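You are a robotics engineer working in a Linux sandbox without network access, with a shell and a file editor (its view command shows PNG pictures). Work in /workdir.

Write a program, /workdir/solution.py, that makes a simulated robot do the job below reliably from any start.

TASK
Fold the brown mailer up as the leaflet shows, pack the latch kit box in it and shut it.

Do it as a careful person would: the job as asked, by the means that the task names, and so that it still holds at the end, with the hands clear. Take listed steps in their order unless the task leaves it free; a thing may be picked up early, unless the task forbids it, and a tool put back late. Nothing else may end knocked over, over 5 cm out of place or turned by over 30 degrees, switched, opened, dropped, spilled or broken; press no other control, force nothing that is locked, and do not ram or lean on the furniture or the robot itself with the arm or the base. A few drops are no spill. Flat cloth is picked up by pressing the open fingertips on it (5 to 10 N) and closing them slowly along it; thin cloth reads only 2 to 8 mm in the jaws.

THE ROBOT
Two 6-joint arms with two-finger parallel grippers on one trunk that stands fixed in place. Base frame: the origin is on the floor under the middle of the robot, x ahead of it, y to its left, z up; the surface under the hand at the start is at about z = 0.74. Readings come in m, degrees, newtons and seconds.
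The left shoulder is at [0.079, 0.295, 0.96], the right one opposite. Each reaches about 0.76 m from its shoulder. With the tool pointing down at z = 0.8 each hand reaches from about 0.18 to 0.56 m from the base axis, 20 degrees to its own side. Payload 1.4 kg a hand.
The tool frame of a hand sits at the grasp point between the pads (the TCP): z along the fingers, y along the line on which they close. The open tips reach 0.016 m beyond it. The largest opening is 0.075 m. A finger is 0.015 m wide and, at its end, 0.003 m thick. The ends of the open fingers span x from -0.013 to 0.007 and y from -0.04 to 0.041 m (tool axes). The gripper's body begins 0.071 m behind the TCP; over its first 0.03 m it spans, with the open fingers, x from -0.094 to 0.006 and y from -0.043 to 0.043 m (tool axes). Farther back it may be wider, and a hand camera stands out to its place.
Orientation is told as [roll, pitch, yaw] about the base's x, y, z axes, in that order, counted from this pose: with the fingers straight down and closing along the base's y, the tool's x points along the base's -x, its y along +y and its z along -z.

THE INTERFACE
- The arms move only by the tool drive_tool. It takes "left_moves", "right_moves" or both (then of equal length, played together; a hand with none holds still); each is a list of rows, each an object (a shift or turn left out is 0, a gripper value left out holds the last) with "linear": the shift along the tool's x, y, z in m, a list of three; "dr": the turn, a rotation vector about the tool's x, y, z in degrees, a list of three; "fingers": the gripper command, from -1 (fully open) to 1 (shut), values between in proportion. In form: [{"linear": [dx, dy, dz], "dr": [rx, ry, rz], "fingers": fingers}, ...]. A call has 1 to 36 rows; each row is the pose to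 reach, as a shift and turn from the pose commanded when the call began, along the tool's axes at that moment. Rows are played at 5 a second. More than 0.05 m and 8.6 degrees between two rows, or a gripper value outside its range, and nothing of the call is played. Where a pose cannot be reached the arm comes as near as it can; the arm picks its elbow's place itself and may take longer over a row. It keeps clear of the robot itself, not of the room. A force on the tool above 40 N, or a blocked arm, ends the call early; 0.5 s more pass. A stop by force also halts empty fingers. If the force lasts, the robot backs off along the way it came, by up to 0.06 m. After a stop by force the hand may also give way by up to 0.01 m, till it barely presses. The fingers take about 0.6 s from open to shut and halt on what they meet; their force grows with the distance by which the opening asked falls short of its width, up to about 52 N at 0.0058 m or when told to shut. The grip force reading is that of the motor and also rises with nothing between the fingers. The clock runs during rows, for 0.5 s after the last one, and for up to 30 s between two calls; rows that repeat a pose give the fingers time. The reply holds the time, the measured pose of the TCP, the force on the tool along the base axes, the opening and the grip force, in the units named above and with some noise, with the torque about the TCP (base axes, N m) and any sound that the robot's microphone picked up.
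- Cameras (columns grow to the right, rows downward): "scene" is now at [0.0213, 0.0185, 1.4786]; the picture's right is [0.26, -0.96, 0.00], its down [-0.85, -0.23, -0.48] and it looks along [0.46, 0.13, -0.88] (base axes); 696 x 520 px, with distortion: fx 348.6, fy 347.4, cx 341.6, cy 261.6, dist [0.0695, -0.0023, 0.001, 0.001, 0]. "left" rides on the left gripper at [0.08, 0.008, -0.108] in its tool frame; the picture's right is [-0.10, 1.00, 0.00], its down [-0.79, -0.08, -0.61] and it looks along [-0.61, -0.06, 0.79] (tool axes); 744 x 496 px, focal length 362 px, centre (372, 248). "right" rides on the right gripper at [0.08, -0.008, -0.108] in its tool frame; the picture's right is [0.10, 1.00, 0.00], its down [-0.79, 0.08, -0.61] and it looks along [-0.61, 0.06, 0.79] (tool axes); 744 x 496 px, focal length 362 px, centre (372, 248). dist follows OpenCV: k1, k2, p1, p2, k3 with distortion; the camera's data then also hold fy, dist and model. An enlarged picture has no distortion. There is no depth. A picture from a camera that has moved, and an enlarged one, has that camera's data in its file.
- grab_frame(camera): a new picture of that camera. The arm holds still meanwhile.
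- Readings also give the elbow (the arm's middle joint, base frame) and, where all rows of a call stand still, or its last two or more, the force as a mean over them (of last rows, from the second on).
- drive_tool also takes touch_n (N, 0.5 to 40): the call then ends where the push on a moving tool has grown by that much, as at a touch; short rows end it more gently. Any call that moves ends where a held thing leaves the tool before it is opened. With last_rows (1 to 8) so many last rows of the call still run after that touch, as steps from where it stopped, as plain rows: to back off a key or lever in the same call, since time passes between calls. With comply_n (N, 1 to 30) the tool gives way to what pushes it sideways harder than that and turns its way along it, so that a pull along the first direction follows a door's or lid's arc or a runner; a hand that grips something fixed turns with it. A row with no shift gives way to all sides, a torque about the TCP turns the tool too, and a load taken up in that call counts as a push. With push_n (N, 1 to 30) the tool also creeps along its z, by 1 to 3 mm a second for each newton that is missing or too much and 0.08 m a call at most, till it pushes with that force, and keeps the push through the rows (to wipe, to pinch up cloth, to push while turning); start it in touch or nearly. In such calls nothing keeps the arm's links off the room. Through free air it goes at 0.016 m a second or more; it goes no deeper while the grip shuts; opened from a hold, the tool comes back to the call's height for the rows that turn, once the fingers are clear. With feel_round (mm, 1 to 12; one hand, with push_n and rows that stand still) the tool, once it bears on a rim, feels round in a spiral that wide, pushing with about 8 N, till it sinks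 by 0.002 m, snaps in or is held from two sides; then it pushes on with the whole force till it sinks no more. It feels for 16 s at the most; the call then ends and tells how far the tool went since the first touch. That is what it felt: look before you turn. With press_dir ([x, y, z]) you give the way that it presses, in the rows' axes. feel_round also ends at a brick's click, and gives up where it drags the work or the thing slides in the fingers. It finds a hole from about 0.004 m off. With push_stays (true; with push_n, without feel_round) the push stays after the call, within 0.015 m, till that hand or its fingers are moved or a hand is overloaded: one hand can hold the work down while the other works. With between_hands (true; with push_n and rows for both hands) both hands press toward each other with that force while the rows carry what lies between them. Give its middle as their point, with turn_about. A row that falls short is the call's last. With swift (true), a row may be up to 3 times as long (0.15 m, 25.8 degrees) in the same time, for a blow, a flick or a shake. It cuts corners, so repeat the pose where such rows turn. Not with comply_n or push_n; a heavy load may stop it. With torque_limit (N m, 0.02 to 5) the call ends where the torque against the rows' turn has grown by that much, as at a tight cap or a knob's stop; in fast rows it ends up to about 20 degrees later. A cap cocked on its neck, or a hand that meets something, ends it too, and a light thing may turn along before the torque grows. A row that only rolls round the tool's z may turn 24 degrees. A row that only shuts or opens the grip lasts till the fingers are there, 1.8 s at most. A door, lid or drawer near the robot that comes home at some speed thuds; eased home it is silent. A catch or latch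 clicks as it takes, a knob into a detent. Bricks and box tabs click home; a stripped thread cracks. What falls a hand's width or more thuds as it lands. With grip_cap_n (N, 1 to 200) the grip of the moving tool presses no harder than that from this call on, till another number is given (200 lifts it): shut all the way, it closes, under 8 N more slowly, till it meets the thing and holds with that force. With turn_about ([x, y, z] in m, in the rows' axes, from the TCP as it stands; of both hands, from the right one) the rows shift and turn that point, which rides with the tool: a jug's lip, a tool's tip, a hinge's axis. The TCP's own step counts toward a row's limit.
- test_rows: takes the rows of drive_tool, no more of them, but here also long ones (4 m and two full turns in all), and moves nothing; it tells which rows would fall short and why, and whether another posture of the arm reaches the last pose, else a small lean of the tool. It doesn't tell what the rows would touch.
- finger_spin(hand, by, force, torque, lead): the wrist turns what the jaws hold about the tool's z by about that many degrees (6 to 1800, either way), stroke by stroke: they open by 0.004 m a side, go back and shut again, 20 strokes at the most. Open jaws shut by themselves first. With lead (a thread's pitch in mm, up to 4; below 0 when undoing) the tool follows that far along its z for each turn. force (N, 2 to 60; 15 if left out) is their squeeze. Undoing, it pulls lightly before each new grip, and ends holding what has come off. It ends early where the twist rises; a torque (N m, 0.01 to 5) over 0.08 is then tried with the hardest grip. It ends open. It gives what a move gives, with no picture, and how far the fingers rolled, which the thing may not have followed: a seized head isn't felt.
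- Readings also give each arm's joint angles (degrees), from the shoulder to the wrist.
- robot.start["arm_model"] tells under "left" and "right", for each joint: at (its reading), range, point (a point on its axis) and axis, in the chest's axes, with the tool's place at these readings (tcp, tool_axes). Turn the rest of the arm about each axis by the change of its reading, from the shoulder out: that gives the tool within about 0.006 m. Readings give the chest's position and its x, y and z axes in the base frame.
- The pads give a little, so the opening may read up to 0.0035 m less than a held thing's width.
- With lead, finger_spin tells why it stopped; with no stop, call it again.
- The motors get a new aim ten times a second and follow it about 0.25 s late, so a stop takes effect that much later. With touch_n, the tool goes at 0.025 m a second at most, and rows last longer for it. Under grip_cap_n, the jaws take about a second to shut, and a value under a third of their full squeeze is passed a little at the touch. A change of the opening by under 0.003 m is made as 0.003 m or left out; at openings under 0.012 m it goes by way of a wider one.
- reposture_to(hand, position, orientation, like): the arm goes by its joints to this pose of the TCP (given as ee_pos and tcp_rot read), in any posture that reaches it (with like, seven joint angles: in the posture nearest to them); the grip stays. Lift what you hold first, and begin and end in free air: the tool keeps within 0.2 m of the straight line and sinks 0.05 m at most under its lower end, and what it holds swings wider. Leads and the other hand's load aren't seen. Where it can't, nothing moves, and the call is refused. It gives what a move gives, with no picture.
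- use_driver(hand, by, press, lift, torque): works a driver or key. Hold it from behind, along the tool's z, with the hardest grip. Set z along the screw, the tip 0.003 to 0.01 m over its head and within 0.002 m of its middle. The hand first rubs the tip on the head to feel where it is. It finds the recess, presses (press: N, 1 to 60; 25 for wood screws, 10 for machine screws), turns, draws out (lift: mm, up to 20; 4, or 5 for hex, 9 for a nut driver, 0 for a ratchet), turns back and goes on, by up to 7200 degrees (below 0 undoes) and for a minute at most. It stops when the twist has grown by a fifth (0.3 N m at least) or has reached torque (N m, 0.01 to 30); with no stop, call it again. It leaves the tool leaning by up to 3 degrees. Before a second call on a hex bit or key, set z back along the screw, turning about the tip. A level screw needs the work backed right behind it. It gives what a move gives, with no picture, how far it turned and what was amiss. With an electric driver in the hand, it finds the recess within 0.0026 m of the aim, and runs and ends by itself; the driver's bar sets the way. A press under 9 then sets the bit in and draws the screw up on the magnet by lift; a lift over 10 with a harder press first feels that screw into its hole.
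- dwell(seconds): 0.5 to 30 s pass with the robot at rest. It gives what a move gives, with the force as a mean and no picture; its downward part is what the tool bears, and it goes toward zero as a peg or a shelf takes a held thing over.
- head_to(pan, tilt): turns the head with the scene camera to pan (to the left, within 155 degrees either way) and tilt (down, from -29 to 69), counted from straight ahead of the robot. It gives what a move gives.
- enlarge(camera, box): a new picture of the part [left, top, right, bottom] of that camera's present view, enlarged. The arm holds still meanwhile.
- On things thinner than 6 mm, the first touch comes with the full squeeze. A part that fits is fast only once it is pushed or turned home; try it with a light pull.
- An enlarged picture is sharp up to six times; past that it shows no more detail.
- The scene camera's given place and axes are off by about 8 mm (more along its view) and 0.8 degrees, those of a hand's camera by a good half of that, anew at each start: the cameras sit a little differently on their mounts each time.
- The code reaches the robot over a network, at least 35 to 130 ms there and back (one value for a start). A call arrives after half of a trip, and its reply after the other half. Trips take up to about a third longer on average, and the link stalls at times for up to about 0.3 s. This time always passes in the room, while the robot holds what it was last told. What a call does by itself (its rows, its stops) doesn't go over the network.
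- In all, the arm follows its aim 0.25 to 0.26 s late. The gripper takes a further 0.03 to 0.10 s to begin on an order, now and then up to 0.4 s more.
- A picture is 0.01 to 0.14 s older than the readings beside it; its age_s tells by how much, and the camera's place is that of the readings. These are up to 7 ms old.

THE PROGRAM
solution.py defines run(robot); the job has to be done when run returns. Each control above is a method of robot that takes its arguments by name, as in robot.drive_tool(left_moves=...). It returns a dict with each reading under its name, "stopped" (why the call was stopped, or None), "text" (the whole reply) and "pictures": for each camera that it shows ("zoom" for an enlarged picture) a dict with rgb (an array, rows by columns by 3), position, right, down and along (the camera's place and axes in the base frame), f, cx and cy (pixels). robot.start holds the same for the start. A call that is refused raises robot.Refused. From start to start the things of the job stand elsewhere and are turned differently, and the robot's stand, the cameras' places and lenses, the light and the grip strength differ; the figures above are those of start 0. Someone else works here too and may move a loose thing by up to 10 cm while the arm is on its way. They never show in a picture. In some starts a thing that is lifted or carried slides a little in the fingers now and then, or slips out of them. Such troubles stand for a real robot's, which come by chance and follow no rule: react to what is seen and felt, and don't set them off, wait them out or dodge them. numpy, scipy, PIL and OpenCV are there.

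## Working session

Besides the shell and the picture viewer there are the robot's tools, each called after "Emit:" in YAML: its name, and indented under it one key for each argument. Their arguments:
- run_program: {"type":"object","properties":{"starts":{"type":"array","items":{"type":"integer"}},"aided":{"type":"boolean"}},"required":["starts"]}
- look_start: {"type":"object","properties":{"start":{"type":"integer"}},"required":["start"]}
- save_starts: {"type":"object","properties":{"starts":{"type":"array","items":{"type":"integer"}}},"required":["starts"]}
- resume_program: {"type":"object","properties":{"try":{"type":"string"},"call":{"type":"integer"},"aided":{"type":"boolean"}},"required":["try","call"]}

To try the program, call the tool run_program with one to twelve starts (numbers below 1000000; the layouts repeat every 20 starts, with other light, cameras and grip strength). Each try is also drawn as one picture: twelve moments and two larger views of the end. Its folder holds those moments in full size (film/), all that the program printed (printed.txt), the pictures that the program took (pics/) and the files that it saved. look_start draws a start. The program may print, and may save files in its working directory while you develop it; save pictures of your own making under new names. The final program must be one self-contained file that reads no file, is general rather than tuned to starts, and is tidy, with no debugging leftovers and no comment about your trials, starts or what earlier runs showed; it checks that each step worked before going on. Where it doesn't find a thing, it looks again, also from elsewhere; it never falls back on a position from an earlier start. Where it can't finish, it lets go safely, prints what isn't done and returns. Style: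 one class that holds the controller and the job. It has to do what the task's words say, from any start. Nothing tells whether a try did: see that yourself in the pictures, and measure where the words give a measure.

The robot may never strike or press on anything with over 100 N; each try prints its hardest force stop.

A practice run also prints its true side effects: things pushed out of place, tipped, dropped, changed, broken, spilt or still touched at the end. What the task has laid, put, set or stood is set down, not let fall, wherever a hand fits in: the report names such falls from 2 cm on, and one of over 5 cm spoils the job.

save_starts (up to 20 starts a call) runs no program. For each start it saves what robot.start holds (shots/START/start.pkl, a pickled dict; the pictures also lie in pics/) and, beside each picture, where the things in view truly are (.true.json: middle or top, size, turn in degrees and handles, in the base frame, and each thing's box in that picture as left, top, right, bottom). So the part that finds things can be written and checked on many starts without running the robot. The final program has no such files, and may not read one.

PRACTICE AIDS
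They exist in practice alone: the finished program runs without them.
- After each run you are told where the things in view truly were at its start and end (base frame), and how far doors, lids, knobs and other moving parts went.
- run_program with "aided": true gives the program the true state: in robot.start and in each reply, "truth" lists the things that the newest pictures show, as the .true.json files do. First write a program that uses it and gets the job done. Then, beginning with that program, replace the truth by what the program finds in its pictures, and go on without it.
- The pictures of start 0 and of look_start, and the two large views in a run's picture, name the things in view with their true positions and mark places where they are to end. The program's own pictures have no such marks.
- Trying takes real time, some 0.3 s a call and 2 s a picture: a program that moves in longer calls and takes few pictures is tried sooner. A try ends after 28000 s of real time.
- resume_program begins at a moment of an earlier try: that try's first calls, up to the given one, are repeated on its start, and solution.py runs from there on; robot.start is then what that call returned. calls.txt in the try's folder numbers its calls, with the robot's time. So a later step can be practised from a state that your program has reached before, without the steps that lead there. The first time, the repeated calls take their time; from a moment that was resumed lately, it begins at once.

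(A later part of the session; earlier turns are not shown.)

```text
truly, at the start (base frame, m): brown mailer middle [0.313, 0.13, 0.741], turned -78.0 degrees; latch kit box middle [0.434, -0.168, 0.754], turned 79.0 degrees; brown mailer inside top [0.317, 0.131, 0.743], turned -78.0 degrees; brown mailer left outer wall middle [0.287, 0.252, 0.741], turned to -0.0 degrees (shut 90.0, open 0.0); brown mailer left back ear middle [0.376, 0.262, 0.741], turned to 0.0 degrees (shut 90.0, open 0.0); brown mailer left wall top middle [0.28, 0.286, 0.741], turned to 0.0 degrees (shut 90.0, open 0.0); brown mailer back wall middle [0.402, 0.149, 0.741], turned to -0.0 degrees (shut 90.0, open 0.0); brown mailer left inner wall middle [0.273, 0.32, 0.741], turned to 0.0 degrees (shut 90.0, open 0.0); brown mailer left front ear middle [0.202, 0.225, 0.741], turned to -0.0 degrees (shut 90.0, open 0.0); brown mailer left lid wing middle [0.467, 0.27, 0.741], turned to 0.0 degrees (shut 90.0, open 0.0); brown mailer front wall middle [0.225, 0.111, 0.741], turned to 0.0 degrees (shut 90.0, open 0.0); brown mailer lid middle [0.488, 0.167, 0.741], turned to -0.0 degrees (shut 90.0, open 0.0); brown mailer right back ear middle [0.424, 0.035, 0.741], turned to 0.0 degrees (shut 90.0, open 0.0); brown mailer right outer wall middle [0.339, 0.008, 0.741], turned to -0.0 degrees (shut 90.0, open 0.0); brown mailer right front ear middle [0.25, -0.002, 0.741], turned to -0.0 degrees (shut 90.0, open 0.0); brown mailer right lid wing middle [0.511, 0.064, 0.741], turned to 0.0 degrees (shut 90.0, open 0.0)
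truly, at the end (base frame, m): brown mailer middle [0.417, 0.005, 0.741], turned -89.0 degrees; brown mailer inside top [0.421, 0.005, 0.743], turned -89.0 degrees; brown mailer right wall top middle [0.418, -0.086, 0.805], turned to 89.8 degrees (shut 90.0, open 0.0); brown mailer left wall top middle [0.416, 0.095, 0.805], turned to 88.5 degrees (shut 90.0, open 0.0); brown mailer right front ear middle [0.385, -0.086, 0.772], turned to 89.5 degrees (shut 90.0, open 0.0); brown mailer left front ear middle [0.383, 0.094, 0.772], turned to 89.5 degrees (shut 90.0, open 0.0); ice chest middle [0.467, -0.78, 0.828], turned -90.0 degrees; brown mailer right outer wall middle [0.418, -0.089, 0.773], turned to 89.6 degrees (shut 90.0, open 0.0); brown mailer left outer wall middle [0.416, 0.098, 0.773], turned to 89.6 degrees (shut 90.0, open 0.0); brown mailer right inner wall middle [0.418, -0.082, 0.774], turned to 89.5 degrees (shut 90.0, open 0.0); brown mailer right lid wing middle [0.419, -0.078, 0.779], turned to 89.1 degrees (shut 90.0, open 0.0); brown mailer left inner wall middle [0.417, 0.091, 0.774], turned to 90.9 degrees (shut 90.0, open 0.0); brown mailer left lid wing middle [0.417, 0.085, 0.779], turned to 94.7 degrees (shut 90.0, open 0.0); brown mailer right back ear middle [0.451, -0.085, 0.771], turned to 89.5 degrees (shut 90.0, open 0.0)
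truly, parts that move: brown mailer left outer wall turns from 90 (shut) to 0 (open) degrees: -0 at the start, -0.3 to 90.7 on the way, 89.6 at the end; brown mailer left back ear turns from 90 (shut) to 0 (open) degrees: 0 at the start, -5 to 144.5 on the way, 89.5 at the end; brown mailer left wall top turns from 90 (shut) to 0 (open) degrees: 0 at the start, 0 to 93.3 on the way, 88.5 at the end; brown mailer back wall turns from 90 (shut) to 0 (open) degrees: -0 at the start, -0.2 to 109.5 on the way, 91.1 at the end; brown mailer left inner wall turns from 90 (shut) to 0 (open) degrees: 0 at the start, -0.1 to 113.1 on the way, 90.9 at the end; brown mailer left front ear turns from 90 (shut) to 0 (open) degrees: -0 at the start, -14.4 to 145.6 on the way, 89.5 at the end; brown mailer left lid wing turns from 90 (shut) to 0 (open) degrees: 0 at the start, 0 to 158.3 on the way, 94.7 at the end; brown mailer front wall turns from 90 (shut) to 0 (open) degrees: 0 at the start, 0 to 141.8 on the way, 89.3 at the end
An attempt to roll the left side wall in was cut short: stopped in row 1 (left hand): the force on the tool passed its limit at 40 N (the readings are from after the stop); the commanded pose is now the measured one
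The mailer is folded, packed and shut.

start 72: the program ran to its end; ended at 1058 s after 538 calls; force stops 0; side effects: none; picture: runs/096_start72/film.png
truly, at the start (base frame, m): brown mailer middle [0.387, 0.031, 0.741], turned -98.0 degrees; latch kit box middle [0.384, -0.291, 0.754], turned -95.0 degrees; brown mailer inside top [0.391, 0.03, 0.743], turned -98.0 degrees; brown mailer right inner wall middle [0.358, -0.161, 0.741], turned to 0.0 degrees (shut 90.0, open 0.0); brown mailer right wall top middle [0.363, -0.127, 0.741], turned to 0.0 degrees (shut 90.0, open 0.0); brown mailer right front ear middle [0.282, -0.071, 0.741], turned to -0.0 degrees (shut 90.0, open 0.0); brown mailer right outer wall middle [0.369, -0.093, 0.741], turned to -0.0 degrees (shut 90.0, open 0.0); brown mailer right back ear middle [0.458, -0.097, 0.741], turned to 0.0 degrees (shut 90.0, open 0.0); brown mailer front wall middle [0.298, 0.044, 0.741], turned to 0.0 degrees (shut 90.0, open 0.0); brown mailer left inner wall middle [0.416, 0.223, 0.741], turned to 0.0 degrees (shut 90.0, open 0.0); brown mailer left front ear middle [0.316, 0.159, 0.741], turned to -0.0 degrees (shut 90.0, open 0.0); brown mailer left wall top middle [0.411, 0.189, 0.741], turned to 0.0 degrees (shut 90.0, open 0.0); brown mailer back wall middle [0.477, 0.017, 0.741], turned to -0.0 degrees (shut 90.0, open 0.0); brown mailer right lid wing middle [0.55, -0.1, 0.741], turned to 0.0 degrees (shut 90.0, open 0.0); brown mailer left outer wall middle [0.405, 0.154, 0.741], turned to -0.0 degrees (shut 90.0, open 0.0); brown mailer lid middle [0.564, 0.004, 0.741], turned to -0.0 degrees (shut 90.0, open 0.0)
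truly, at the end (base frame, m): brown mailer middle [0.419, 0.005, 0.741], turned -91.0 degrees; brown mailer inside top [0.423, 0.005, 0.743], turned -91.0 degrees; brown mailer right wall top middle [0.418, -0.085, 0.805], turned to 90.3 degrees (shut 90.0, open 0.0); brown mailer left wall top middle [0.421, 0.095, 0.805], turned to 89.9 degrees (shut 90.0, open 0.0); brown mailer left front ear middle [0.388, 0.096, 0.772], turned to 89.5 degrees (shut 90.0, open 0.0); brown mailer right front ear middle [0.385, -0.084, 0.772], turned to 89.5 degrees (shut 90.0, open 0.0); brown mailer right outer wall middle [0.418, -0.088, 0.773], turned to 89.6 degrees (shut 90.0, open 0.0); brown mailer left outer wall middle [0.421, 0.099, 0.773], turned to 89.6 degrees (shut 90.0, open 0.0); brown mailer right inner wall middle [0.418, -0.081, 0.773], turned to 89.0 degrees (shut 90.0, open 0.0); brown mailer right lid wing middle [0.419, -0.077, 0.779], turned to 89.1 degrees (shut 90.0, open 0.0); brown mailer left inner wall middle [0.421, 0.092, 0.774], turned to 89.5 degrees (shut 90.0, open 0.0); brown mailer left lid wing middle [0.421, 0.088, 0.779], turned to 89.1 degrees (shut 90.0, open 0.0); brown mailer right back ear middle [0.45, -0.085, 0.771], turned to 89.5 degrees (shut 90.0, open 0.0)
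truly, parts that move: brown mailer right inner wall turns from 90 (shut) to 0 (open) degrees: 0 at the start, -0.2 to 102.6 on the way, 89 at the end; brown mailer right wall top turns from 90 (shut) to 0 (open) degrees: 0 at the start, -0.9 to 98.3 on the way, 90.3 at the end; brown mailer right front ear turns from 90 (shut) to 0 (open) degrees: -0 at the start, -16.4 to 144.6 on the way, 89.5 at the end; brown mailer right outer wall turns from 90 (shut) to 0 (open) degrees: -0 at the start, -0 to 90.4 on the way, 89.6 at the end; brown mailer right back ear turns from 90 (shut) to 0 (open) degrees: 0 at the start, -6.2 to 146.1 on the way, 89.5 at the end; brown mailer front wall turns from 90 (shut) to 0 (open) degrees: 0 at the start, 0 to 142.3 on the way, 89.4 at the end; brown mailer left inner wall turns from 90 (shut) to 0 (open) degrees: 0 at the start, -0.2 to 111.6 on the way, 89.5 at the end; brown mailer left front ear turns from 90 (shut) to 0 (open) degrees: -0 at the start, -16.4 to 146.8 on the way, 89.5 at the end
An attempt to raise the front wall was cut short: the front wall's edge kept slipping off the pad
An attempt to pack the kit box was cut short: the kit box was missed
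The mailer is folded, packed and shut.

start 73: the program ran to its end; ended at 931 s after 481 calls; force stops 0; side effects: none; picture: runs/096_start73/film.png
truly, at the start (base frame, m): brown mailer middle [0.364, 0.087, 0.741], turned -69.0 degrees; latch kit box middle [0.332, -0.242, 0.754], turned 89.0 degrees; brown mailer inside top [0.368, 0.088, 0.743], turned -69.0 degrees; brown mailer right front ear middle [0.323, -0.054, 0.741], turned to -0.0 degrees (shut 90.0, open 0.0); brown mailer left outer wall middle [0.319, 0.203, 0.741], turned to -0.0 degrees (shut 90.0, open 0.0); brown mailer left back ear middle [0.405, 0.227, 0.741], turned to 0.0 degrees (shut 90.0, open 0.0); brown mailer left wall top middle [0.306, 0.236, 0.741], turned to 0.0 degrees (shut 90.0, open 0.0); brown mailer back wall middle [0.449, 0.12, 0.741], turned to -0.0 degrees (shut 90.0, open 0.0); brown mailer right wall top middle [0.422, -0.062, 0.741], turned to 0.0 degrees (shut 90.0, open 0.0); brown mailer right outer wall middle [0.41, -0.03, 0.741], turned to -0.0 degrees (shut 90.0, open 0.0); brown mailer right inner wall middle [0.435, -0.094, 0.741], turned to 0.0 degrees (shut 90.0, open 0.0); brown mailer left front ear middle [0.239, 0.163, 0.741], turned to -0.0 degrees (shut 90.0, open 0.0); brown mailer left inner wall middle [0.294, 0.268, 0.741], turned to 0.0 degrees (shut 90.0, open 0.0); brown mailer front wall middle [0.28, 0.054, 0.741], turned to 0.0 degrees (shut 90.0, open 0.0); brown mailer left lid wing middle [0.494, 0.25, 0.741], turned to 0.0 degrees (shut 90.0, open 0.0); brown mailer lid middle [0.532, 0.152, 0.741], turned to -0.0 degrees (shut 90.0, open 0.0)
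truly, at the end (base frame, m): brown mailer middle [0.4, 0.001, 0.741], turned -92.0 degrees; latch kit box middle [0.405, 0.001, 0.757], turned 87.0 degrees; brown mailer inside top [0.404, 0.001, 0.743], turned -92.0 degrees; brown mailer right wall top middle [0.398, -0.089, 0.805], turned to 89.8 degrees (shut 90.0, open 0.0); brown mailer right front ear middle [0.365, -0.088, 0.772], turned to 89.5 degrees (shut 90.0, open 0.0); brown mailer left wall top middle [0.403, 0.091, 0.805], turned to 90.2 degrees (shut 90.0, open 0.0); brown mailer left front ear middle [0.37, 0.092, 0.772], turned to 89.5 degrees (shut 90.0, open 0.0); brown mailer right outer wall middle [0.398, -0.093, 0.773], turned to 89.6 degrees (shut 90.0, open 0.0); brown mailer right inner wall middle [0.398, -0.086, 0.774], turned to 89.6 degrees (shut 90.0, open 0.0); brown mailer right lid wing middle [0.399, -0.081, 0.779], turned to 90.4 degrees (shut 90.0, open 0.0); brown mailer left outer wall middle [0.403, 0.094, 0.773], turned to 89.6 degrees (shut 90.0, open 0.0); brown mailer left inner wall middle [0.403, 0.087, 0.773], turned to 89.1 degrees (shut 90.0, open 0.0); brown mailer left lid wing middle [0.404, 0.083, 0.779], turned to 89.0 degrees (shut 90.0, open 0.0); brown mailer right back ear middle [0.43, -0.09, 0.771], turned to 89.5 degrees (shut 90.0, open 0.0)
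truly, parts that move: brown mailer right front ear turns from 90 (shut) to 0 (open) degrees: -0 at the start, -18 to 142.9 on the way, 89.5 at the end; brown mailer left outer wall turns from 90 (shut) to 0 (open) degrees: -0 at the start, -0.6 to 90.6 on the way, 89.6 at the end; brown mailer left back ear turns from 90 (shut) to 0 (open) degrees: 0 at the start, -6 to 137.3 on the way, 89.5 at the end; brown mailer left wall top turns from 90 (shut) to 0 (open) degrees: 0 at the start, 0 to 92.1 on the way, 90.2 at the end; brown mailer back wall turns from 90 (shut) to 0 (open) degrees: -0 at the start, -0.3 to 109.2 on the way, 90.8 at the end; brown mailer right wall top turns from 90 (shut) to 0 (open) degrees: 0 at the start, -1 to 98.4 on the way, 89.8 at the end; brown mailer right outer wall turns from 90 (shut) to 0 (open) degrees: -0 at the start, -0.1 to 90.4 on the way, 89.6 at the end; brown mailer right inner wall turns from 90 (shut) to 0 (open) degrees: 0 at the start, 0 to 109.6 on the way, 89.6 at the end
The mailer is folded, packed and shut.

start 74: the program ran to its end; ended at 983 s after 488 calls; force stops 0; side effects: none; picture: runs/096_start74/film.png
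truly, at the start (base frame, m): brown mailer middle [0.351, 0.176, 0.741], turned -109.0 degrees; latch kit box middle [0.418, -0.141, 0.754], turned 0.0 degrees; brown mailer inside top [0.354, 0.175, 0.743], turned -109.0 degrees; brown mailer left front ear middle [0.305, 0.315, 0.741], turned to -0.0 degrees (shut 90.0, open 0.0); brown mailer left outer wall middle [0.392, 0.294, 0.741], turned to -0.0 degrees (shut 90.0, open 0.0); brown mailer front wall middle [0.265, 0.206, 0.741], turned to 0.0 degrees (shut 90.0, open 0.0); brown mailer left wall top middle [0.403, 0.327, 0.741], turned to 0.0 degrees (shut 90.0, open 0.0); brown mailer left inner wall middle [0.415, 0.359, 0.741], turned to 0.0 degrees (shut 90.0, open 0.0); brown mailer left back ear middle [0.473, 0.256, 0.741], turned to 0.0 degrees (shut 90.0, open 0.0); brown mailer back wall middle [0.436, 0.146, 0.741], turned to -0.0 degrees (shut 90.0, open 0.0); brown mailer right front ear middle [0.228, 0.096, 0.741], turned to -0.0 degrees (shut 90.0, open 0.0); brown mailer right outer wall middle [0.309, 0.058, 0.741], turned to -0.0 degrees (shut 90.0, open 0.0); brown mailer left lid wing middle [0.555, 0.216, 0.741], turned to 0.0 degrees (shut 90.0, open 0.0); brown mailer right wall top middle [0.298, 0.025, 0.741], turned to 0.0 degrees (shut 90.0, open 0.0); brown mailer right back ear middle [0.396, 0.037, 0.741], turned to 0.0 degrees (shut 90.0, open 0.0); brown mailer lid middle [0.52, 0.117, 0.741], turned to -0.0 degrees (shut 90.0, open 0.0)
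truly, at the end (base frame, m): brown mailer middle [0.398, -0.001, 0.741], turned -91.0 degrees; latch kit box middle [0.402, 0.001, 0.757], turned 89.0 degrees; brown mailer inside top [0.402, -0.001, 0.743], turned -91.0 degrees; brown mailer right wall top middle [0.397, -0.091, 0.805], turned to 89.3 degrees (shut 90.0, open 0.0); brown mailer right front ear middle [0.364, -0.091, 0.772], turned to 89.5 degrees (shut 90.0, open 0.0); brown mailer left wall top middle [0.4, 0.089, 0.805], turned to 88.2 degrees (shut 90.0, open 0.0); brown mailer left front ear middle [0.366, 0.09, 0.772], turned to 89.5 degrees (shut 90.0, open 0.0); brown mailer right outer wall middle [0.397, -0.094, 0.773], turned to 89.6 degrees (shut 90.0, open 0.0); brown mailer left outer wall middle [0.4, 0.093, 0.773], turned to 89.6 degrees (shut 90.0, open 0.0); brown mailer right inner wall middle [0.397, -0.087, 0.774], turned to 90.0 degrees (shut 90.0, open 0.0); brown mailer right lid wing middle [0.398, -0.083, 0.779], turned to 89.1 degrees (shut 90.0, open 0.0); ice chest middle [0.467, -0.78, 0.828], turned -90.0 degrees; brown mailer left inner wall middle [0.399, 0.085, 0.774], turned to 91.2 degrees (shut 90.0, open 0.0); brown mailer left lid wing middle [0.4, 0.08, 0.779], turned to 93.6 degrees (shut 90.0, open 0.0); brown mailer right back ear middle [0.429, -0.092, 0.771], turned to 89.5 degrees (shut 90.0, open 0.0); brown mailer left back ear middle [0.432, 0.089, 0.771], turned to 89.5 degrees (shut 90.0, open 0.0)
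truly, parts that move: brown mailer left front ear turns from 90 (shut) to 0 (open) degrees: -0 at the start, -13.4 to 145.9 on the way, 89.5 at the end; brown mailer left outer wall turns from 90 (shut) to 0 (open) degrees: -0 at the start, -0.4 to 90.8 on the way, 89.6 at the end; brown mailer front wall turns from 90 (shut) to 0 (open) degrees: 0 at the start, 0 to 141.3 on the way, 89.4 at the end; brown mailer left wall top turns from 90 (shut) to 0 (open) degrees: 0 at the start, 0 to 90.3 on the way, 88.2 at the end; brown mailer left inner wall turns from 90 (shut) to 0 (open) degrees: 0 at the start, 0 to 112.8 on the way, 91.2 at the end; brown mailer left back ear turns from 90 (shut) to 0 (open) degrees: 0 at the start, -5.4 to 143.2 on the way, 89.5 at the end; brown mailer back wall turns from 90 (shut) to 0 (open) degrees: -0 at the start, -0.1 to 108.2 on the way, 90.8 at the end; brown mailer right front ear turns from 90 (shut) to 0 (open) degrees: -0 at the start, -13.4 to 144.8 on the way, 89.5 at the end
The mailer is folded, packed and shut.

start 75: the program ran to its end; ended at 943 s after 477 calls; force stops 0; side effects: none; picture: runs/096_start75/film.png
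truly, at the start (base frame, m): brown mailer middle [0.348, 0.159, 0.741], turned -112.0 degrees; latch kit box middle [0.458, -0.194, 0.754], turned 18.0 degrees; brown mailer inside top [0.352, 0.157, 0.743], turned -112.0 degrees; brown mailer front wall middle [0.265, 0.193, 0.741], turned to 0.0 degrees (shut 90.0, open 0.0); brown mailer left outer wall middle [0.396, 0.274, 0.741], turned to -0.0 degrees (shut 90.0, open 0.0); brown mailer back wall middle [0.432, 0.124, 0.741], turned to -0.0 degrees (shut 90.0, open 0.0); brown mailer left front ear middle [0.31, 0.3, 0.741], turned to -0.0 degrees (shut 90.0, open 0.0); brown mailer left wall top middle [0.409, 0.307, 0.741], turned to 0.0 degrees (shut 90.0, open 0.0); brown mailer left back ear middle [0.475, 0.233, 0.741], turned to 0.0 degrees (shut 90.0, open 0.0); brown mailer right outer wall middle [0.301, 0.043, 0.741], turned to -0.0 degrees (shut 90.0, open 0.0); brown mailer left inner wall middle [0.422, 0.338, 0.741], turned to 0.0 degrees (shut 90.0, open 0.0); brown mailer right front ear middle [0.222, 0.085, 0.741], turned to -0.0 degrees (shut 90.0, open 0.0); brown mailer right back ear middle [0.387, 0.017, 0.741], turned to 0.0 degrees (shut 90.0, open 0.0); brown mailer right wall top middle [0.288, 0.011, 0.741], turned to 0.0 degrees (shut 90.0, open 0.0); brown mailer lid middle [0.514, 0.091, 0.741], turned to -0.0 degrees (shut 90.0, open 0.0); brown mailer left lid wing middle [0.555, 0.188, 0.741], turned to 0.0 degrees (shut 90.0, open 0.0)
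truly, at the end (base frame, m): brown mailer middle [0.42, -0.004, 0.741], turned -93.0 degrees; brown mailer inside top [0.424, -0.004, 0.743], turned -93.0 degrees; brown mailer left wall top middle [0.425, 0.086, 0.805], turned to 89.9 degrees (shut 90.0, open 0.0); brown mailer right wall top middle [0.415, -0.094, 0.805], turned to 90.1 degrees (shut 90.0, open 0.0); brown mailer left front ear middle [0.392, 0.088, 0.772], turned to 89.5 degrees (shut 90.0, open 0.0); brown mailer right front ear middle [0.382, -0.092, 0.772], turned to 89.5 degrees (shut 90.0, open 0.0); ice chest middle [0.467, -0.78, 0.828], turned -90.0 degrees; brown mailer left outer wall middle [0.425, 0.09, 0.773], turned to 89.6 degrees (shut 90.0, open 0.0); brown mailer right outer wall middle [0.415, -0.097, 0.773], turned to 89.6 degrees (shut 90.0, open 0.0); brown mailer left inner wall middle [0.424, 0.083, 0.774], turned to 89.4 degrees (shut 90.0, open 0.0); brown mailer right inner wall middle [0.415, -0.09, 0.773], turned to 89.2 degrees (shut 90.0, open 0.0); brown mailer left lid wing middle [0.425, 0.079, 0.779], turned to 89.1 degrees (shut 90.0, open 0.0); brown mailer right lid wing middle [0.416, -0.086, 0.779], turned to 89.1 degrees (shut 90.0, open 0.0); brown mailer right back ear middle [0.447, -0.095, 0.771], turned to 89.5 degrees (shut 90.0, open 0.0); brown mailer left back ear middle [0.457, 0.085, 0.771], turned to 89.5 degrees (shut 90.0, open 0.0)
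truly, parts that move: brown mailer front wall turns from 90 (shut) to 0 (open) degrees: 0 at the start, 0 to 143.4 on the way, 89.4 at the end; brown mailer left outer wall turns from 90 (shut) to 0 (open) degrees: -0 at the start, -0.4 to 90.5 on the way, 89.6 at the end; brown mailer back wall turns from 90 (shut) to 0 (open) degrees: -0 at the start, -0.1 to 109 on the way, 91 at the end; brown mailer left front ear turns from 90 (shut) to 0 (open) degrees: -0 at the start, -19.6 to 145.5 on the way, 89.5 at the end; brown mailer left wall top turns from 90 (shut) to 0 (open) degrees: 0 at the start, 0 to 94 on the way, 89.9 at the end; brown mailer left back ear turns from 90 (shut) to 0 (open) degrees: 0 at the start, -5.4 to 141.8 on the way, 89.5 at the end; brown mailer right outer wall turns from 90 (shut) to 0 (open) degrees: -0 at the start, -0 to 90.4 on the way, 89.6 at the end; brown mailer left inner wall turns from 90 (shut) to 0 (open) degrees: 0 at the start, -0.1 to 107.9 on the way, 89.4 at the end
The mailer is folded, packed and shut.

start 76: the program ran to its end; ended at 909 s after 461 calls; force stops 0; side effects: none; picture: runs/096_start76/film.png
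truly, at the start (base frame, m): brown mailer middle [0.41, 0.073, 0.741], turned -113.0 degrees; latch kit box middle [0.458, -0.151, 0.754], turned 152.0 degrees; brown mailer inside top [0.414, 0.072, 0.743], turned -113.0 degrees; brown mailer left front ear middle [0.374, 0.215, 0.741], turned to -0.0 degrees (shut 90.0, open 0.0); brown mailer front wall middle [0.327, 0.109, 0.741], turned to 0.0 degrees (shut 90.0, open 0.0); brown mailer left outer wall middle [0.46, 0.188, 0.741], turned to -0.0 degrees (shut 90.0, open 0.0); brown mailer left wall top middle [0.473, 0.22, 0.741], turned to 0.0 degrees (shut 90.0, open 0.0); brown mailer left inner wall middle [0.487, 0.252, 0.741], turned to 0.0 degrees (shut 90.0, open 0.0); brown mailer right front ear middle [0.282, 0.002, 0.741], turned to -0.0 degrees (shut 90.0, open 0.0); brown mailer left back ear middle [0.538, 0.145, 0.741], turned to 0.0 degrees (shut 90.0, open 0.0); brown mailer back wall middle [0.493, 0.037, 0.741], turned to -0.0 degrees (shut 90.0, open 0.0); brown mailer right outer wall middle [0.361, -0.042, 0.741], turned to -0.0 degrees (shut 90.0, open 0.0); brown mailer right wall top middle [0.347, -0.074, 0.741], turned to 0.0 degrees (shut 90.0, open 0.0); brown mailer right back ear middle [0.446, -0.069, 0.741], turned to 0.0 degrees (shut 90.0, open 0.0); brown mailer left lid wing middle [0.617, 0.099, 0.741], turned to 0.0 degrees (shut 90.0, open 0.0); brown mailer right inner wall middle [0.333, -0.105, 0.741], turned to 0.0 degrees (shut 90.0, open 0.0)
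truly, at the end (base frame, m): brown mailer middle [0.398, 0.0, 0.741], turned -91.0 degrees; latch kit box middle [0.402, 0.002, 0.757], turned -91.0 degrees; brown mailer inside top [0.402, 0.0, 0.743], turned -91.0 degrees; brown mailer right wall top middle [0.396, -0.09, 0.805], turned to 89.1 degrees (shut 90.0, open 0.0); brown mailer left wall top middle [0.4, 0.09, 0.805], turned to 89.6 degrees (shut 90.0, open 0.0); brown mailer right front ear middle [0.363, -0.089, 0.772], turned to 89.5 degrees (shut 90.0, open 0.0); brown mailer left front ear middle [0.367, 0.091, 0.772], turned to 89.5 degrees (shut 90.0, open 0.0); brown mailer right outer wall middle [0.396, -0.093, 0.773], turned to 89.6 degrees (shut 90.0, open 0.0); brown mailer left outer wall middle [0.4, 0.094, 0.773], turned to 89.6 degrees (shut 90.0, open 0.0); brown mailer right inner wall middle [0.396, -0.086, 0.774], turned to 90.2 degrees (shut 90.0, open 0.0); brown mailer right lid wing middle [0.397, -0.082, 0.779], turned to 89.8 degrees (shut 90.0, open 0.0); brown mailer left inner wall middle [0.4, 0.087, 0.774], turned to 89.7 degrees (shut 90.0, open 0.0); brown mailer left lid wing middle [0.4, 0.083, 0.779], turned to 89.1 degrees (shut 90.0, open 0.0); brown mailer right back ear middle [0.428, -0.091, 0.771], turned to 89.5 degrees (shut 90.0, open 0.0); brown mailer left back ear middle [0.432, 0.09, 0.771], turned to 89.5 degrees (shut 90.0, open 0.0)
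truly, parts that move: brown mailer left front ear turns from 90 (shut) to 0 (open) degrees: -0 at the start, -13.4 to 145.4 on the way, 89.5 at the end; brown mailer front wall turns from 90 (shut) to 0 (open) degrees: 0 at the start, 0 to 141.3 on the way, 89.4 at the end; brown mailer left outer wall turns from 90 (shut) to 0 (open) degrees: -0 at the start, -0.6 to 90.8 on the way, 89.6 at the end; brown mailer left wall top turns from 90 (shut) to 0 (open) degrees: 0 at the start, 0 to 90.3 on the way, 89.6 at the end; brown mailer left inner wall turns from 90 (shut) to 0 (open) degrees: 0 at the start, 0 to 103.7 on the way, 89.7 at the end; brown mailer right front ear turns from 90 (shut) to 0 (open) degrees: -0 at the start, -13.4 to 142 on the way, 89.5 at the end; brown mailer left back ear turns from 90 (shut) to 0 (open) degrees: 0 at the start, -5.3 to 135.8 on the way, 89.5 at the end; brown mailer back wall turns from 90 (shut) to 0 (open) degrees: -0 at the start, -0.2 to 120.7 on the way, 90.8 at the end
The mailer is folded, packed and shut.

start 77: the program ran to its end; ended at 948 s after 479 calls; force stops 0; side effects: none; picture: runs/096_start77/film.png
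truly, at the start (base frame, m): brown mailer middle [0.34, 0.262, 0.741], turned -97.0 degrees; latch kit box middle [0.335, -0.055, 0.754], turned -1.0 degrees; brown mailer inside top [0.344, 0.261, 0.743], turned -97.0 degrees; brown mailer right inner wall middle [0.315, 0.069, 0.741], turned to 0.0 degrees (shut 90.0, open 0.0); brown mailer left outer wall middle [0.356, 0.386, 0.741], turned to -0.0 degrees (shut 90.0, open 0.0); brown mailer left front ear middle [0.267, 0.388, 0.741], turned to -0.0 degrees (shut 90.0, open 0.0); brown mailer front wall middle [0.251, 0.273, 0.741], turned to 0.0 degrees (shut 90.0, open 0.0); brown mailer right wall top middle [0.319, 0.103, 0.741], turned to 0.0 degrees (shut 90.0, open 0.0); brown mailer left wall top middle [0.361, 0.42, 0.741], turned to 0.0 degrees (shut 90.0, open 0.0); brown mailer right outer wall middle [0.324, 0.138, 0.741], turned to -0.0 degrees (shut 90.0, open 0.0); brown mailer left back ear middle [0.443, 0.365, 0.741], turned to 0.0 degrees (shut 90.0, open 0.0); brown mailer back wall middle [0.43, 0.25, 0.741], turned to -0.0 degrees (shut 90.0, open 0.0); brown mailer left inner wall middle [0.365, 0.454, 0.741], turned to 0.0 degrees (shut 90.0, open 0.0); brown mailer right front ear middle [0.237, 0.158, 0.741], turned to -0.0 degrees (shut 90.0, open 0.0); brown mailer right back ear middle [0.413, 0.135, 0.741], turned to 0.0 degrees (shut 90.0, open 0.0); brown mailer left lid wing middle [0.532, 0.343, 0.741], turned to 0.0 degrees (shut 90.0, open 0.0)
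truly, at the end (base frame, m): brown mailer middle [0.412, 0.004, 0.741], turned -91.0 degrees; latch kit box middle [0.412, 0.003, 0.757], turned 87.0 degrees; brown mailer inside top [0.416, 0.004, 0.743], turned -91.0 degrees; ice chest middle [0.467, -0.73, 0.828], turned -90.0 degrees; brown mailer left wall top middle [0.414, 0.094, 0.805], turned to 90.2 degrees (shut 90.0, open 0.0); brown mailer right wall top middle [0.41, -0.086, 0.805], turned to 88.7 degrees (shut 90.0, open 0.0); brown mailer left front ear middle [0.381, 0.095, 0.772], turned to 89.5 degrees (shut 90.0, open 0.0); brown mailer right front ear middle [0.377, -0.086, 0.772], turned to 89.5 degrees (shut 90.0, open 0.0); brown mailer left outer wall middle [0.414, 0.097, 0.773], turned to 89.6 degrees (shut 90.0, open 0.0); brown mailer right outer wall middle [0.41, -0.09, 0.773], turned to 89.6 degrees (shut 90.0, open 0.0); brown mailer left inner wall middle [0.414, 0.09, 0.773], turned to 89.2 degrees (shut 90.0, open 0.0); brown mailer left lid wing middle [0.415, 0.086, 0.779], turned to 89.0 degrees (shut 90.0, open 0.0); brown mailer right inner wall middle [0.41, -0.083, 0.774], turned to 90.7 degrees (shut 90.0, open 0.0); brown mailer right lid wing middle [0.411, -0.078, 0.779], turned to 89.9 degrees (shut 90.0, open 0.0); brown mailer left back ear middle [0.446, 0.093, 0.771], turned to 89.5 degrees (shut 90.0, open 0.0); brown mailer right back ear middle [0.442, -0.087, 0.771], turned to 89.5 degrees (shut 90.0, open 0.0)
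truly, parts that move: brown mailer right inner wall turns from 90 (shut) to 0 (open) degrees: 0 at the start, 0 to 110.2 on the way, 90.7 at the end; brown mailer left outer wall turns from 90 (shut) to 0 (open) degrees: -0 at the start, -0.5 to 90.5 on the way, 89.6 at the end; brown mailer left front ear turns from 90 (shut) to 0 (open) degrees: -0 at the start, -19.6 to 149.8 on the way, 89.5 at the end; brown mailer front wall turns from 90 (shut) to 0 (open) degrees: 0 at the start, 0 to 143.4 on the way, 89.2 at the end; brown mailer right wall top turns from 90 (shut) to 0 (open) degrees: 0 at the start, -1 to 98.1 on the way, 88.7 at the end; brown mailer left wall top turns from 90 (shut) to 0 (open) degrees: 0 at the start, 0 to 91.3 on the way, 90.2 at the end; brown mailer right outer wall turns from 90 (shut) to 0 (open) degrees: -0 at the start, -0 to 90.4 on the way, 89.6 at the end; brown mailer left back ear turns from 90 (shut) to 0 (open) degrees: 0 at the start, -6 to 140.8 on the way, 89.5 at the end
The mailer is folded, packed and shut.
```

```bash
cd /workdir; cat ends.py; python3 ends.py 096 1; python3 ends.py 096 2
```

```text
"""sheet of the last zooms of a run: ends.py RUN [k from end]"""
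import sys, glob, cv2, numpy as np
run = sys.argv[1]; k = int(sys.argv[2]) if len(sys.argv) > 2 else 1
tiles = []
for d in sorted(glob.glob(f'runs/{run}_start*'), key=lambda d: int(d.split('start')[1])):
    f = sorted(glob.glob(d + '/pics/*_zoom.png'))[-k]
    im = cv2.imread(f); h, w = im.shape[:2]
    im = cv2.resize(im, (400, 300), interpolation=cv2.INTER_AREA)
    cv2.putText(im, d.split('start')[1], (5, 22), 0, 0.7, (0, 255, 255), 2); tiles.append(im)
while len(tiles) % 4: tiles.append(np.zeros_like(tiles[0]))
cv2.imwrite(f'v/e{k}.png', np.vstack([np.hstack(tiles[i:i + 4]) for i in range(0, len(tiles), 4)]))
```

View /workdir/v/e1.png

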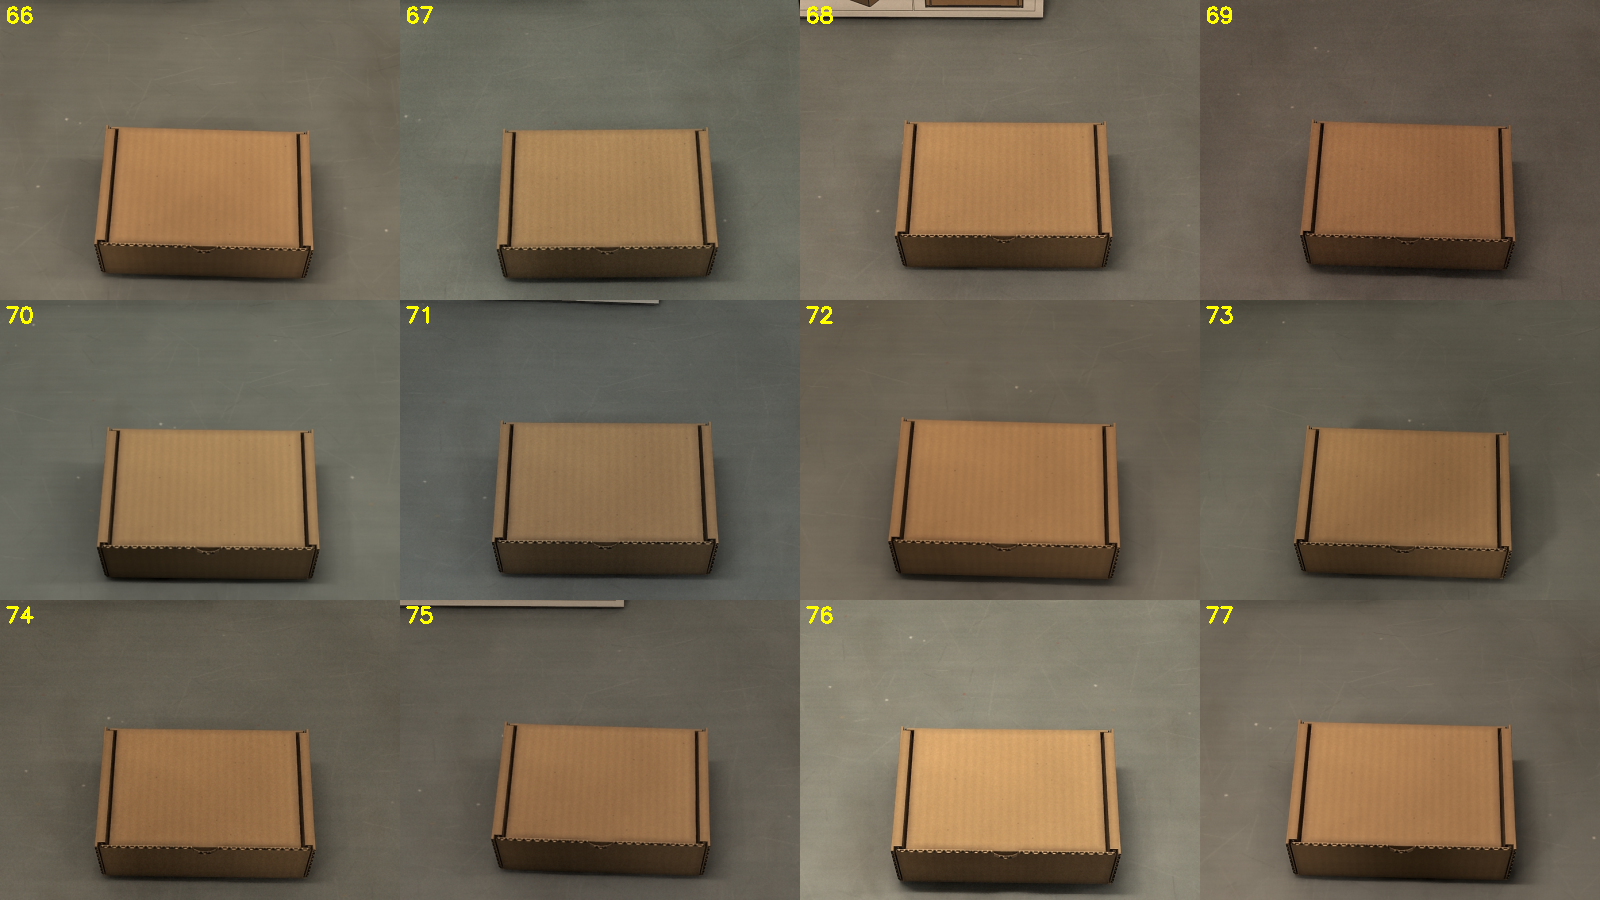

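View /workdir/v/e2.png

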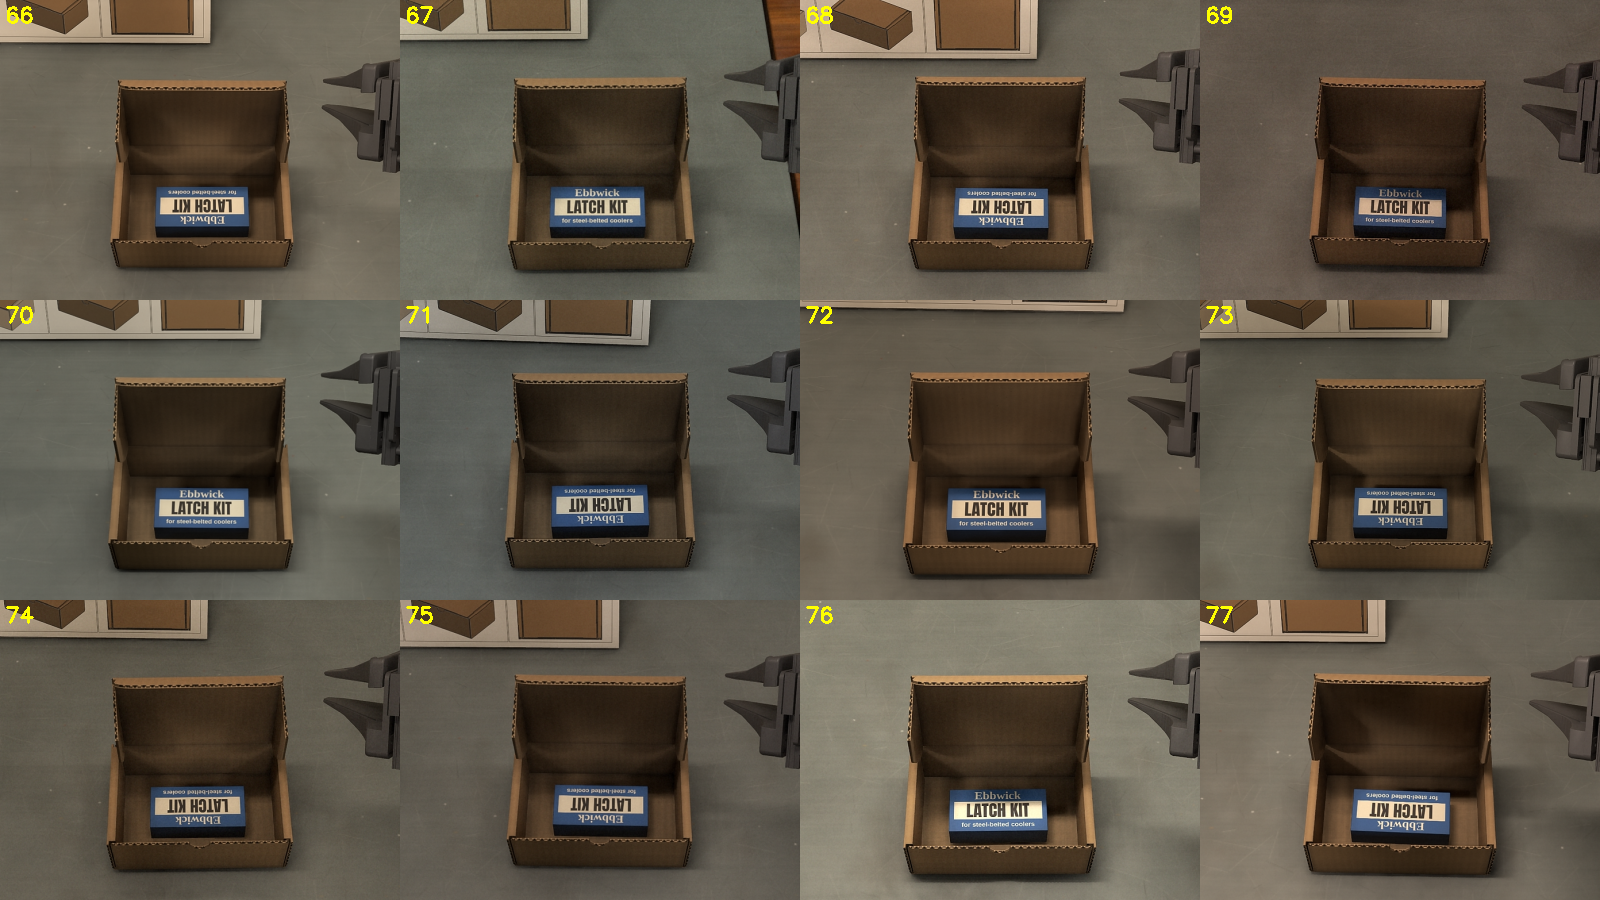

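```bash
cd /workdir; ls runs/096_start72; cat zs.py; for s in 66 67 68 69 70 71 72 73 74 75 76 77; do echo "== $s: $(grep -c . runs/096_start$s/calls.txt)"; grep -i -n "thud\|left the\|slip\|stopped" runs/096_start$s/calls.txt | cut -c1-200 | head -5; done; tail -100 runs/096_start72/calls.txt | head -5 | cut -c1-250
```

```text
calls.txt
film
film.png
pics
printed.txt
solution.py
"""zs.py RUN START first last [step]: sheet of zooms by number"""
import sys, glob, cv2, numpy as np, os
def sheet(files, out, w=480, cols=4):
    tiles = []
    for f in files:
        im = cv2.imread(f)
        im = cv2.resize(im, (w, w*3//4), interpolation=cv2.INTER_AREA)
        im = (255*(im/255.)**0.7).astype(np.uint8)
        cv2.putText(im, f.split('start')[1].split('/')[0]+' '+os.path.basename(f)[:3], (5, 22), 0, 0.7, (0, 255, 255), 2); tiles.append(im)
    while len(tiles) % cols: tiles.append(np.zeros_like(tiles[0]))
    cv2.imwrite(out, np.vstack([np.hstack(tiles[i:i + cols]) for i in range(0, len(tiles), cols)]))
if __name__ == '__main__':
    run, st, a, b = sys.argv[1], sys.argv[2], int(sys.argv[3]), int(sys.argv[4])
    files = [f for f in sorted(glob.glob(f'runs/{run}_start{st}/pics/*_zoom.png')) if a <= int(os.path.basename(f)[:3]) <= b]
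    print(len(files))
    sheet(files, 'v/a.png')
== 66: 476
== 67: 482
== 68: 465
== 69: 462
== 70: 470
== 71: 527
== 72: 538
== 73: 481
== 74: 488
== 75: 477
== 76: 461
== 77: 479
439 828.0 s drive_tool
440 828.1 s enlarge
441 830.1 s drive_tool
442 833.1 s drive_tool
443 834.9 s drive_tool
```

```bash
cd /workdir; ls runs/096_start72/pics/*zoom.png | xargs -n1 basename | tr '\n' ' '; echo; grep -n "reposture" runs/096_start7[12]/calls.txt runs/096_start67/calls.txt; grep -v drive_tool runs/096_start72/calls.txt | tail -40 | tr '\n' ';'
```

```text
004_zoom.png 005_zoom.png 058_zoom.png 060_zoom.png 061_zoom.png 063_zoom.png 076_zoom.png 077_zoom.png 085_zoom.png 087_zoom.png 088_zoom.png 140_zoom.png 144_zoom.png 153_zoom.png 163_zoom.png 172_zoom.png 182_zoom.png 194_zoom.png 216_zoom.png 220_zoom.png 232_zoom.png 242_zoom.png 258_zoom.png 265_zoom.png 269_zoom.png 284_zoom.png 299_zoom.png 309_zoom.png 325_zoom.png 340_zoom.png 343_zoom.png 377_zoom.png 387_zoom.png 417_zoom.png 420_zoom.png 426_zoom.png 427_zoom.png 428_zoom.png 430_zoom.png 444_zoom.png 446_zoom.png 447_zoom.png 448_zoom.png 455_zoom.png 458_zoom.png 461_zoom.png 464_zoom.png 465_zoom.png 467_zoom.png 478_zoom.png 484_zoom.png 485_zoom.png 487_zoom.png 489_zoom.png 494_zoom.png 501_zoom.png 502_zoom.png 510_zoom.png 513_zoom.png 528_zoom.png 529_zoom.png 539_zoom.png 555_zoom.png 556_zoom.png 560_zoom.png 571_zoom.png 591_zoom.png 
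runs/096_start71/calls.txt:320:320 583.4 s reposture_to
runs/096_start71/calls.txt:327:327 594.3 s reposture_to
runs/096_start72/calls.txt:157:157 249.7 s reposture_to
runs/096_start72/calls.txt:164:164 260.0 s reposture_to
runs/096_start72/calls.txt:390:390 736.0 s reposture_to
runs/096_start72/calls.txt:396:396 750.7 s reposture_to
runs/096_start67/calls.txt:146:146 242.2 s reposture_to
runs/096_start67/calls.txt:153:153 252.5 s reposture_to
371 701.5 s enlarge;374 707.0 s enlarge;380 717.1 s enlarge;381 717.7 s enlarge;382 717.8 s enlarge;384 725.2 s enlarge;390 736.0 s reposture_to;396 750.7 s reposture_to;397 750.8 s enlarge;399 754.8 s enlarge;400 755.5 s enlarge;401 755.6 s enlarge;408 768.7 s enlarge;411 774.7 s enlarge;414 777.1 s enlarge;416 779.2 s enlarge;417 779.3 s enlarge;419 786.9 s enlarge;430 808.0 s enlarge;436 819.9 s enlarge;437 820.5 s enlarge;438 820.6 s enlarge;440 828.1 s enlarge;445 836.4 s enlarge;452 859.6 s enlarge;453 860.2 s enlarge;460 873.9 s enlarge;463 877.4 s enlarge;474 907.8 s dwell;477 911.2 s enlarge;478 912.7 s enlarge;488 930.2 s enlarge;500 962.2 s dwell;503 965.7 s enlarge;504 967.2 s enlarge;508 974.2 s enlarge;515 1001.0 s dwell;519 1005.8 s enlarge;534 1049.8 s dwell;538 1058.3 s enlarge;
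```

```bash
cd /workdir; python3 zs.py 096 72 427 489
```

```text
18
```

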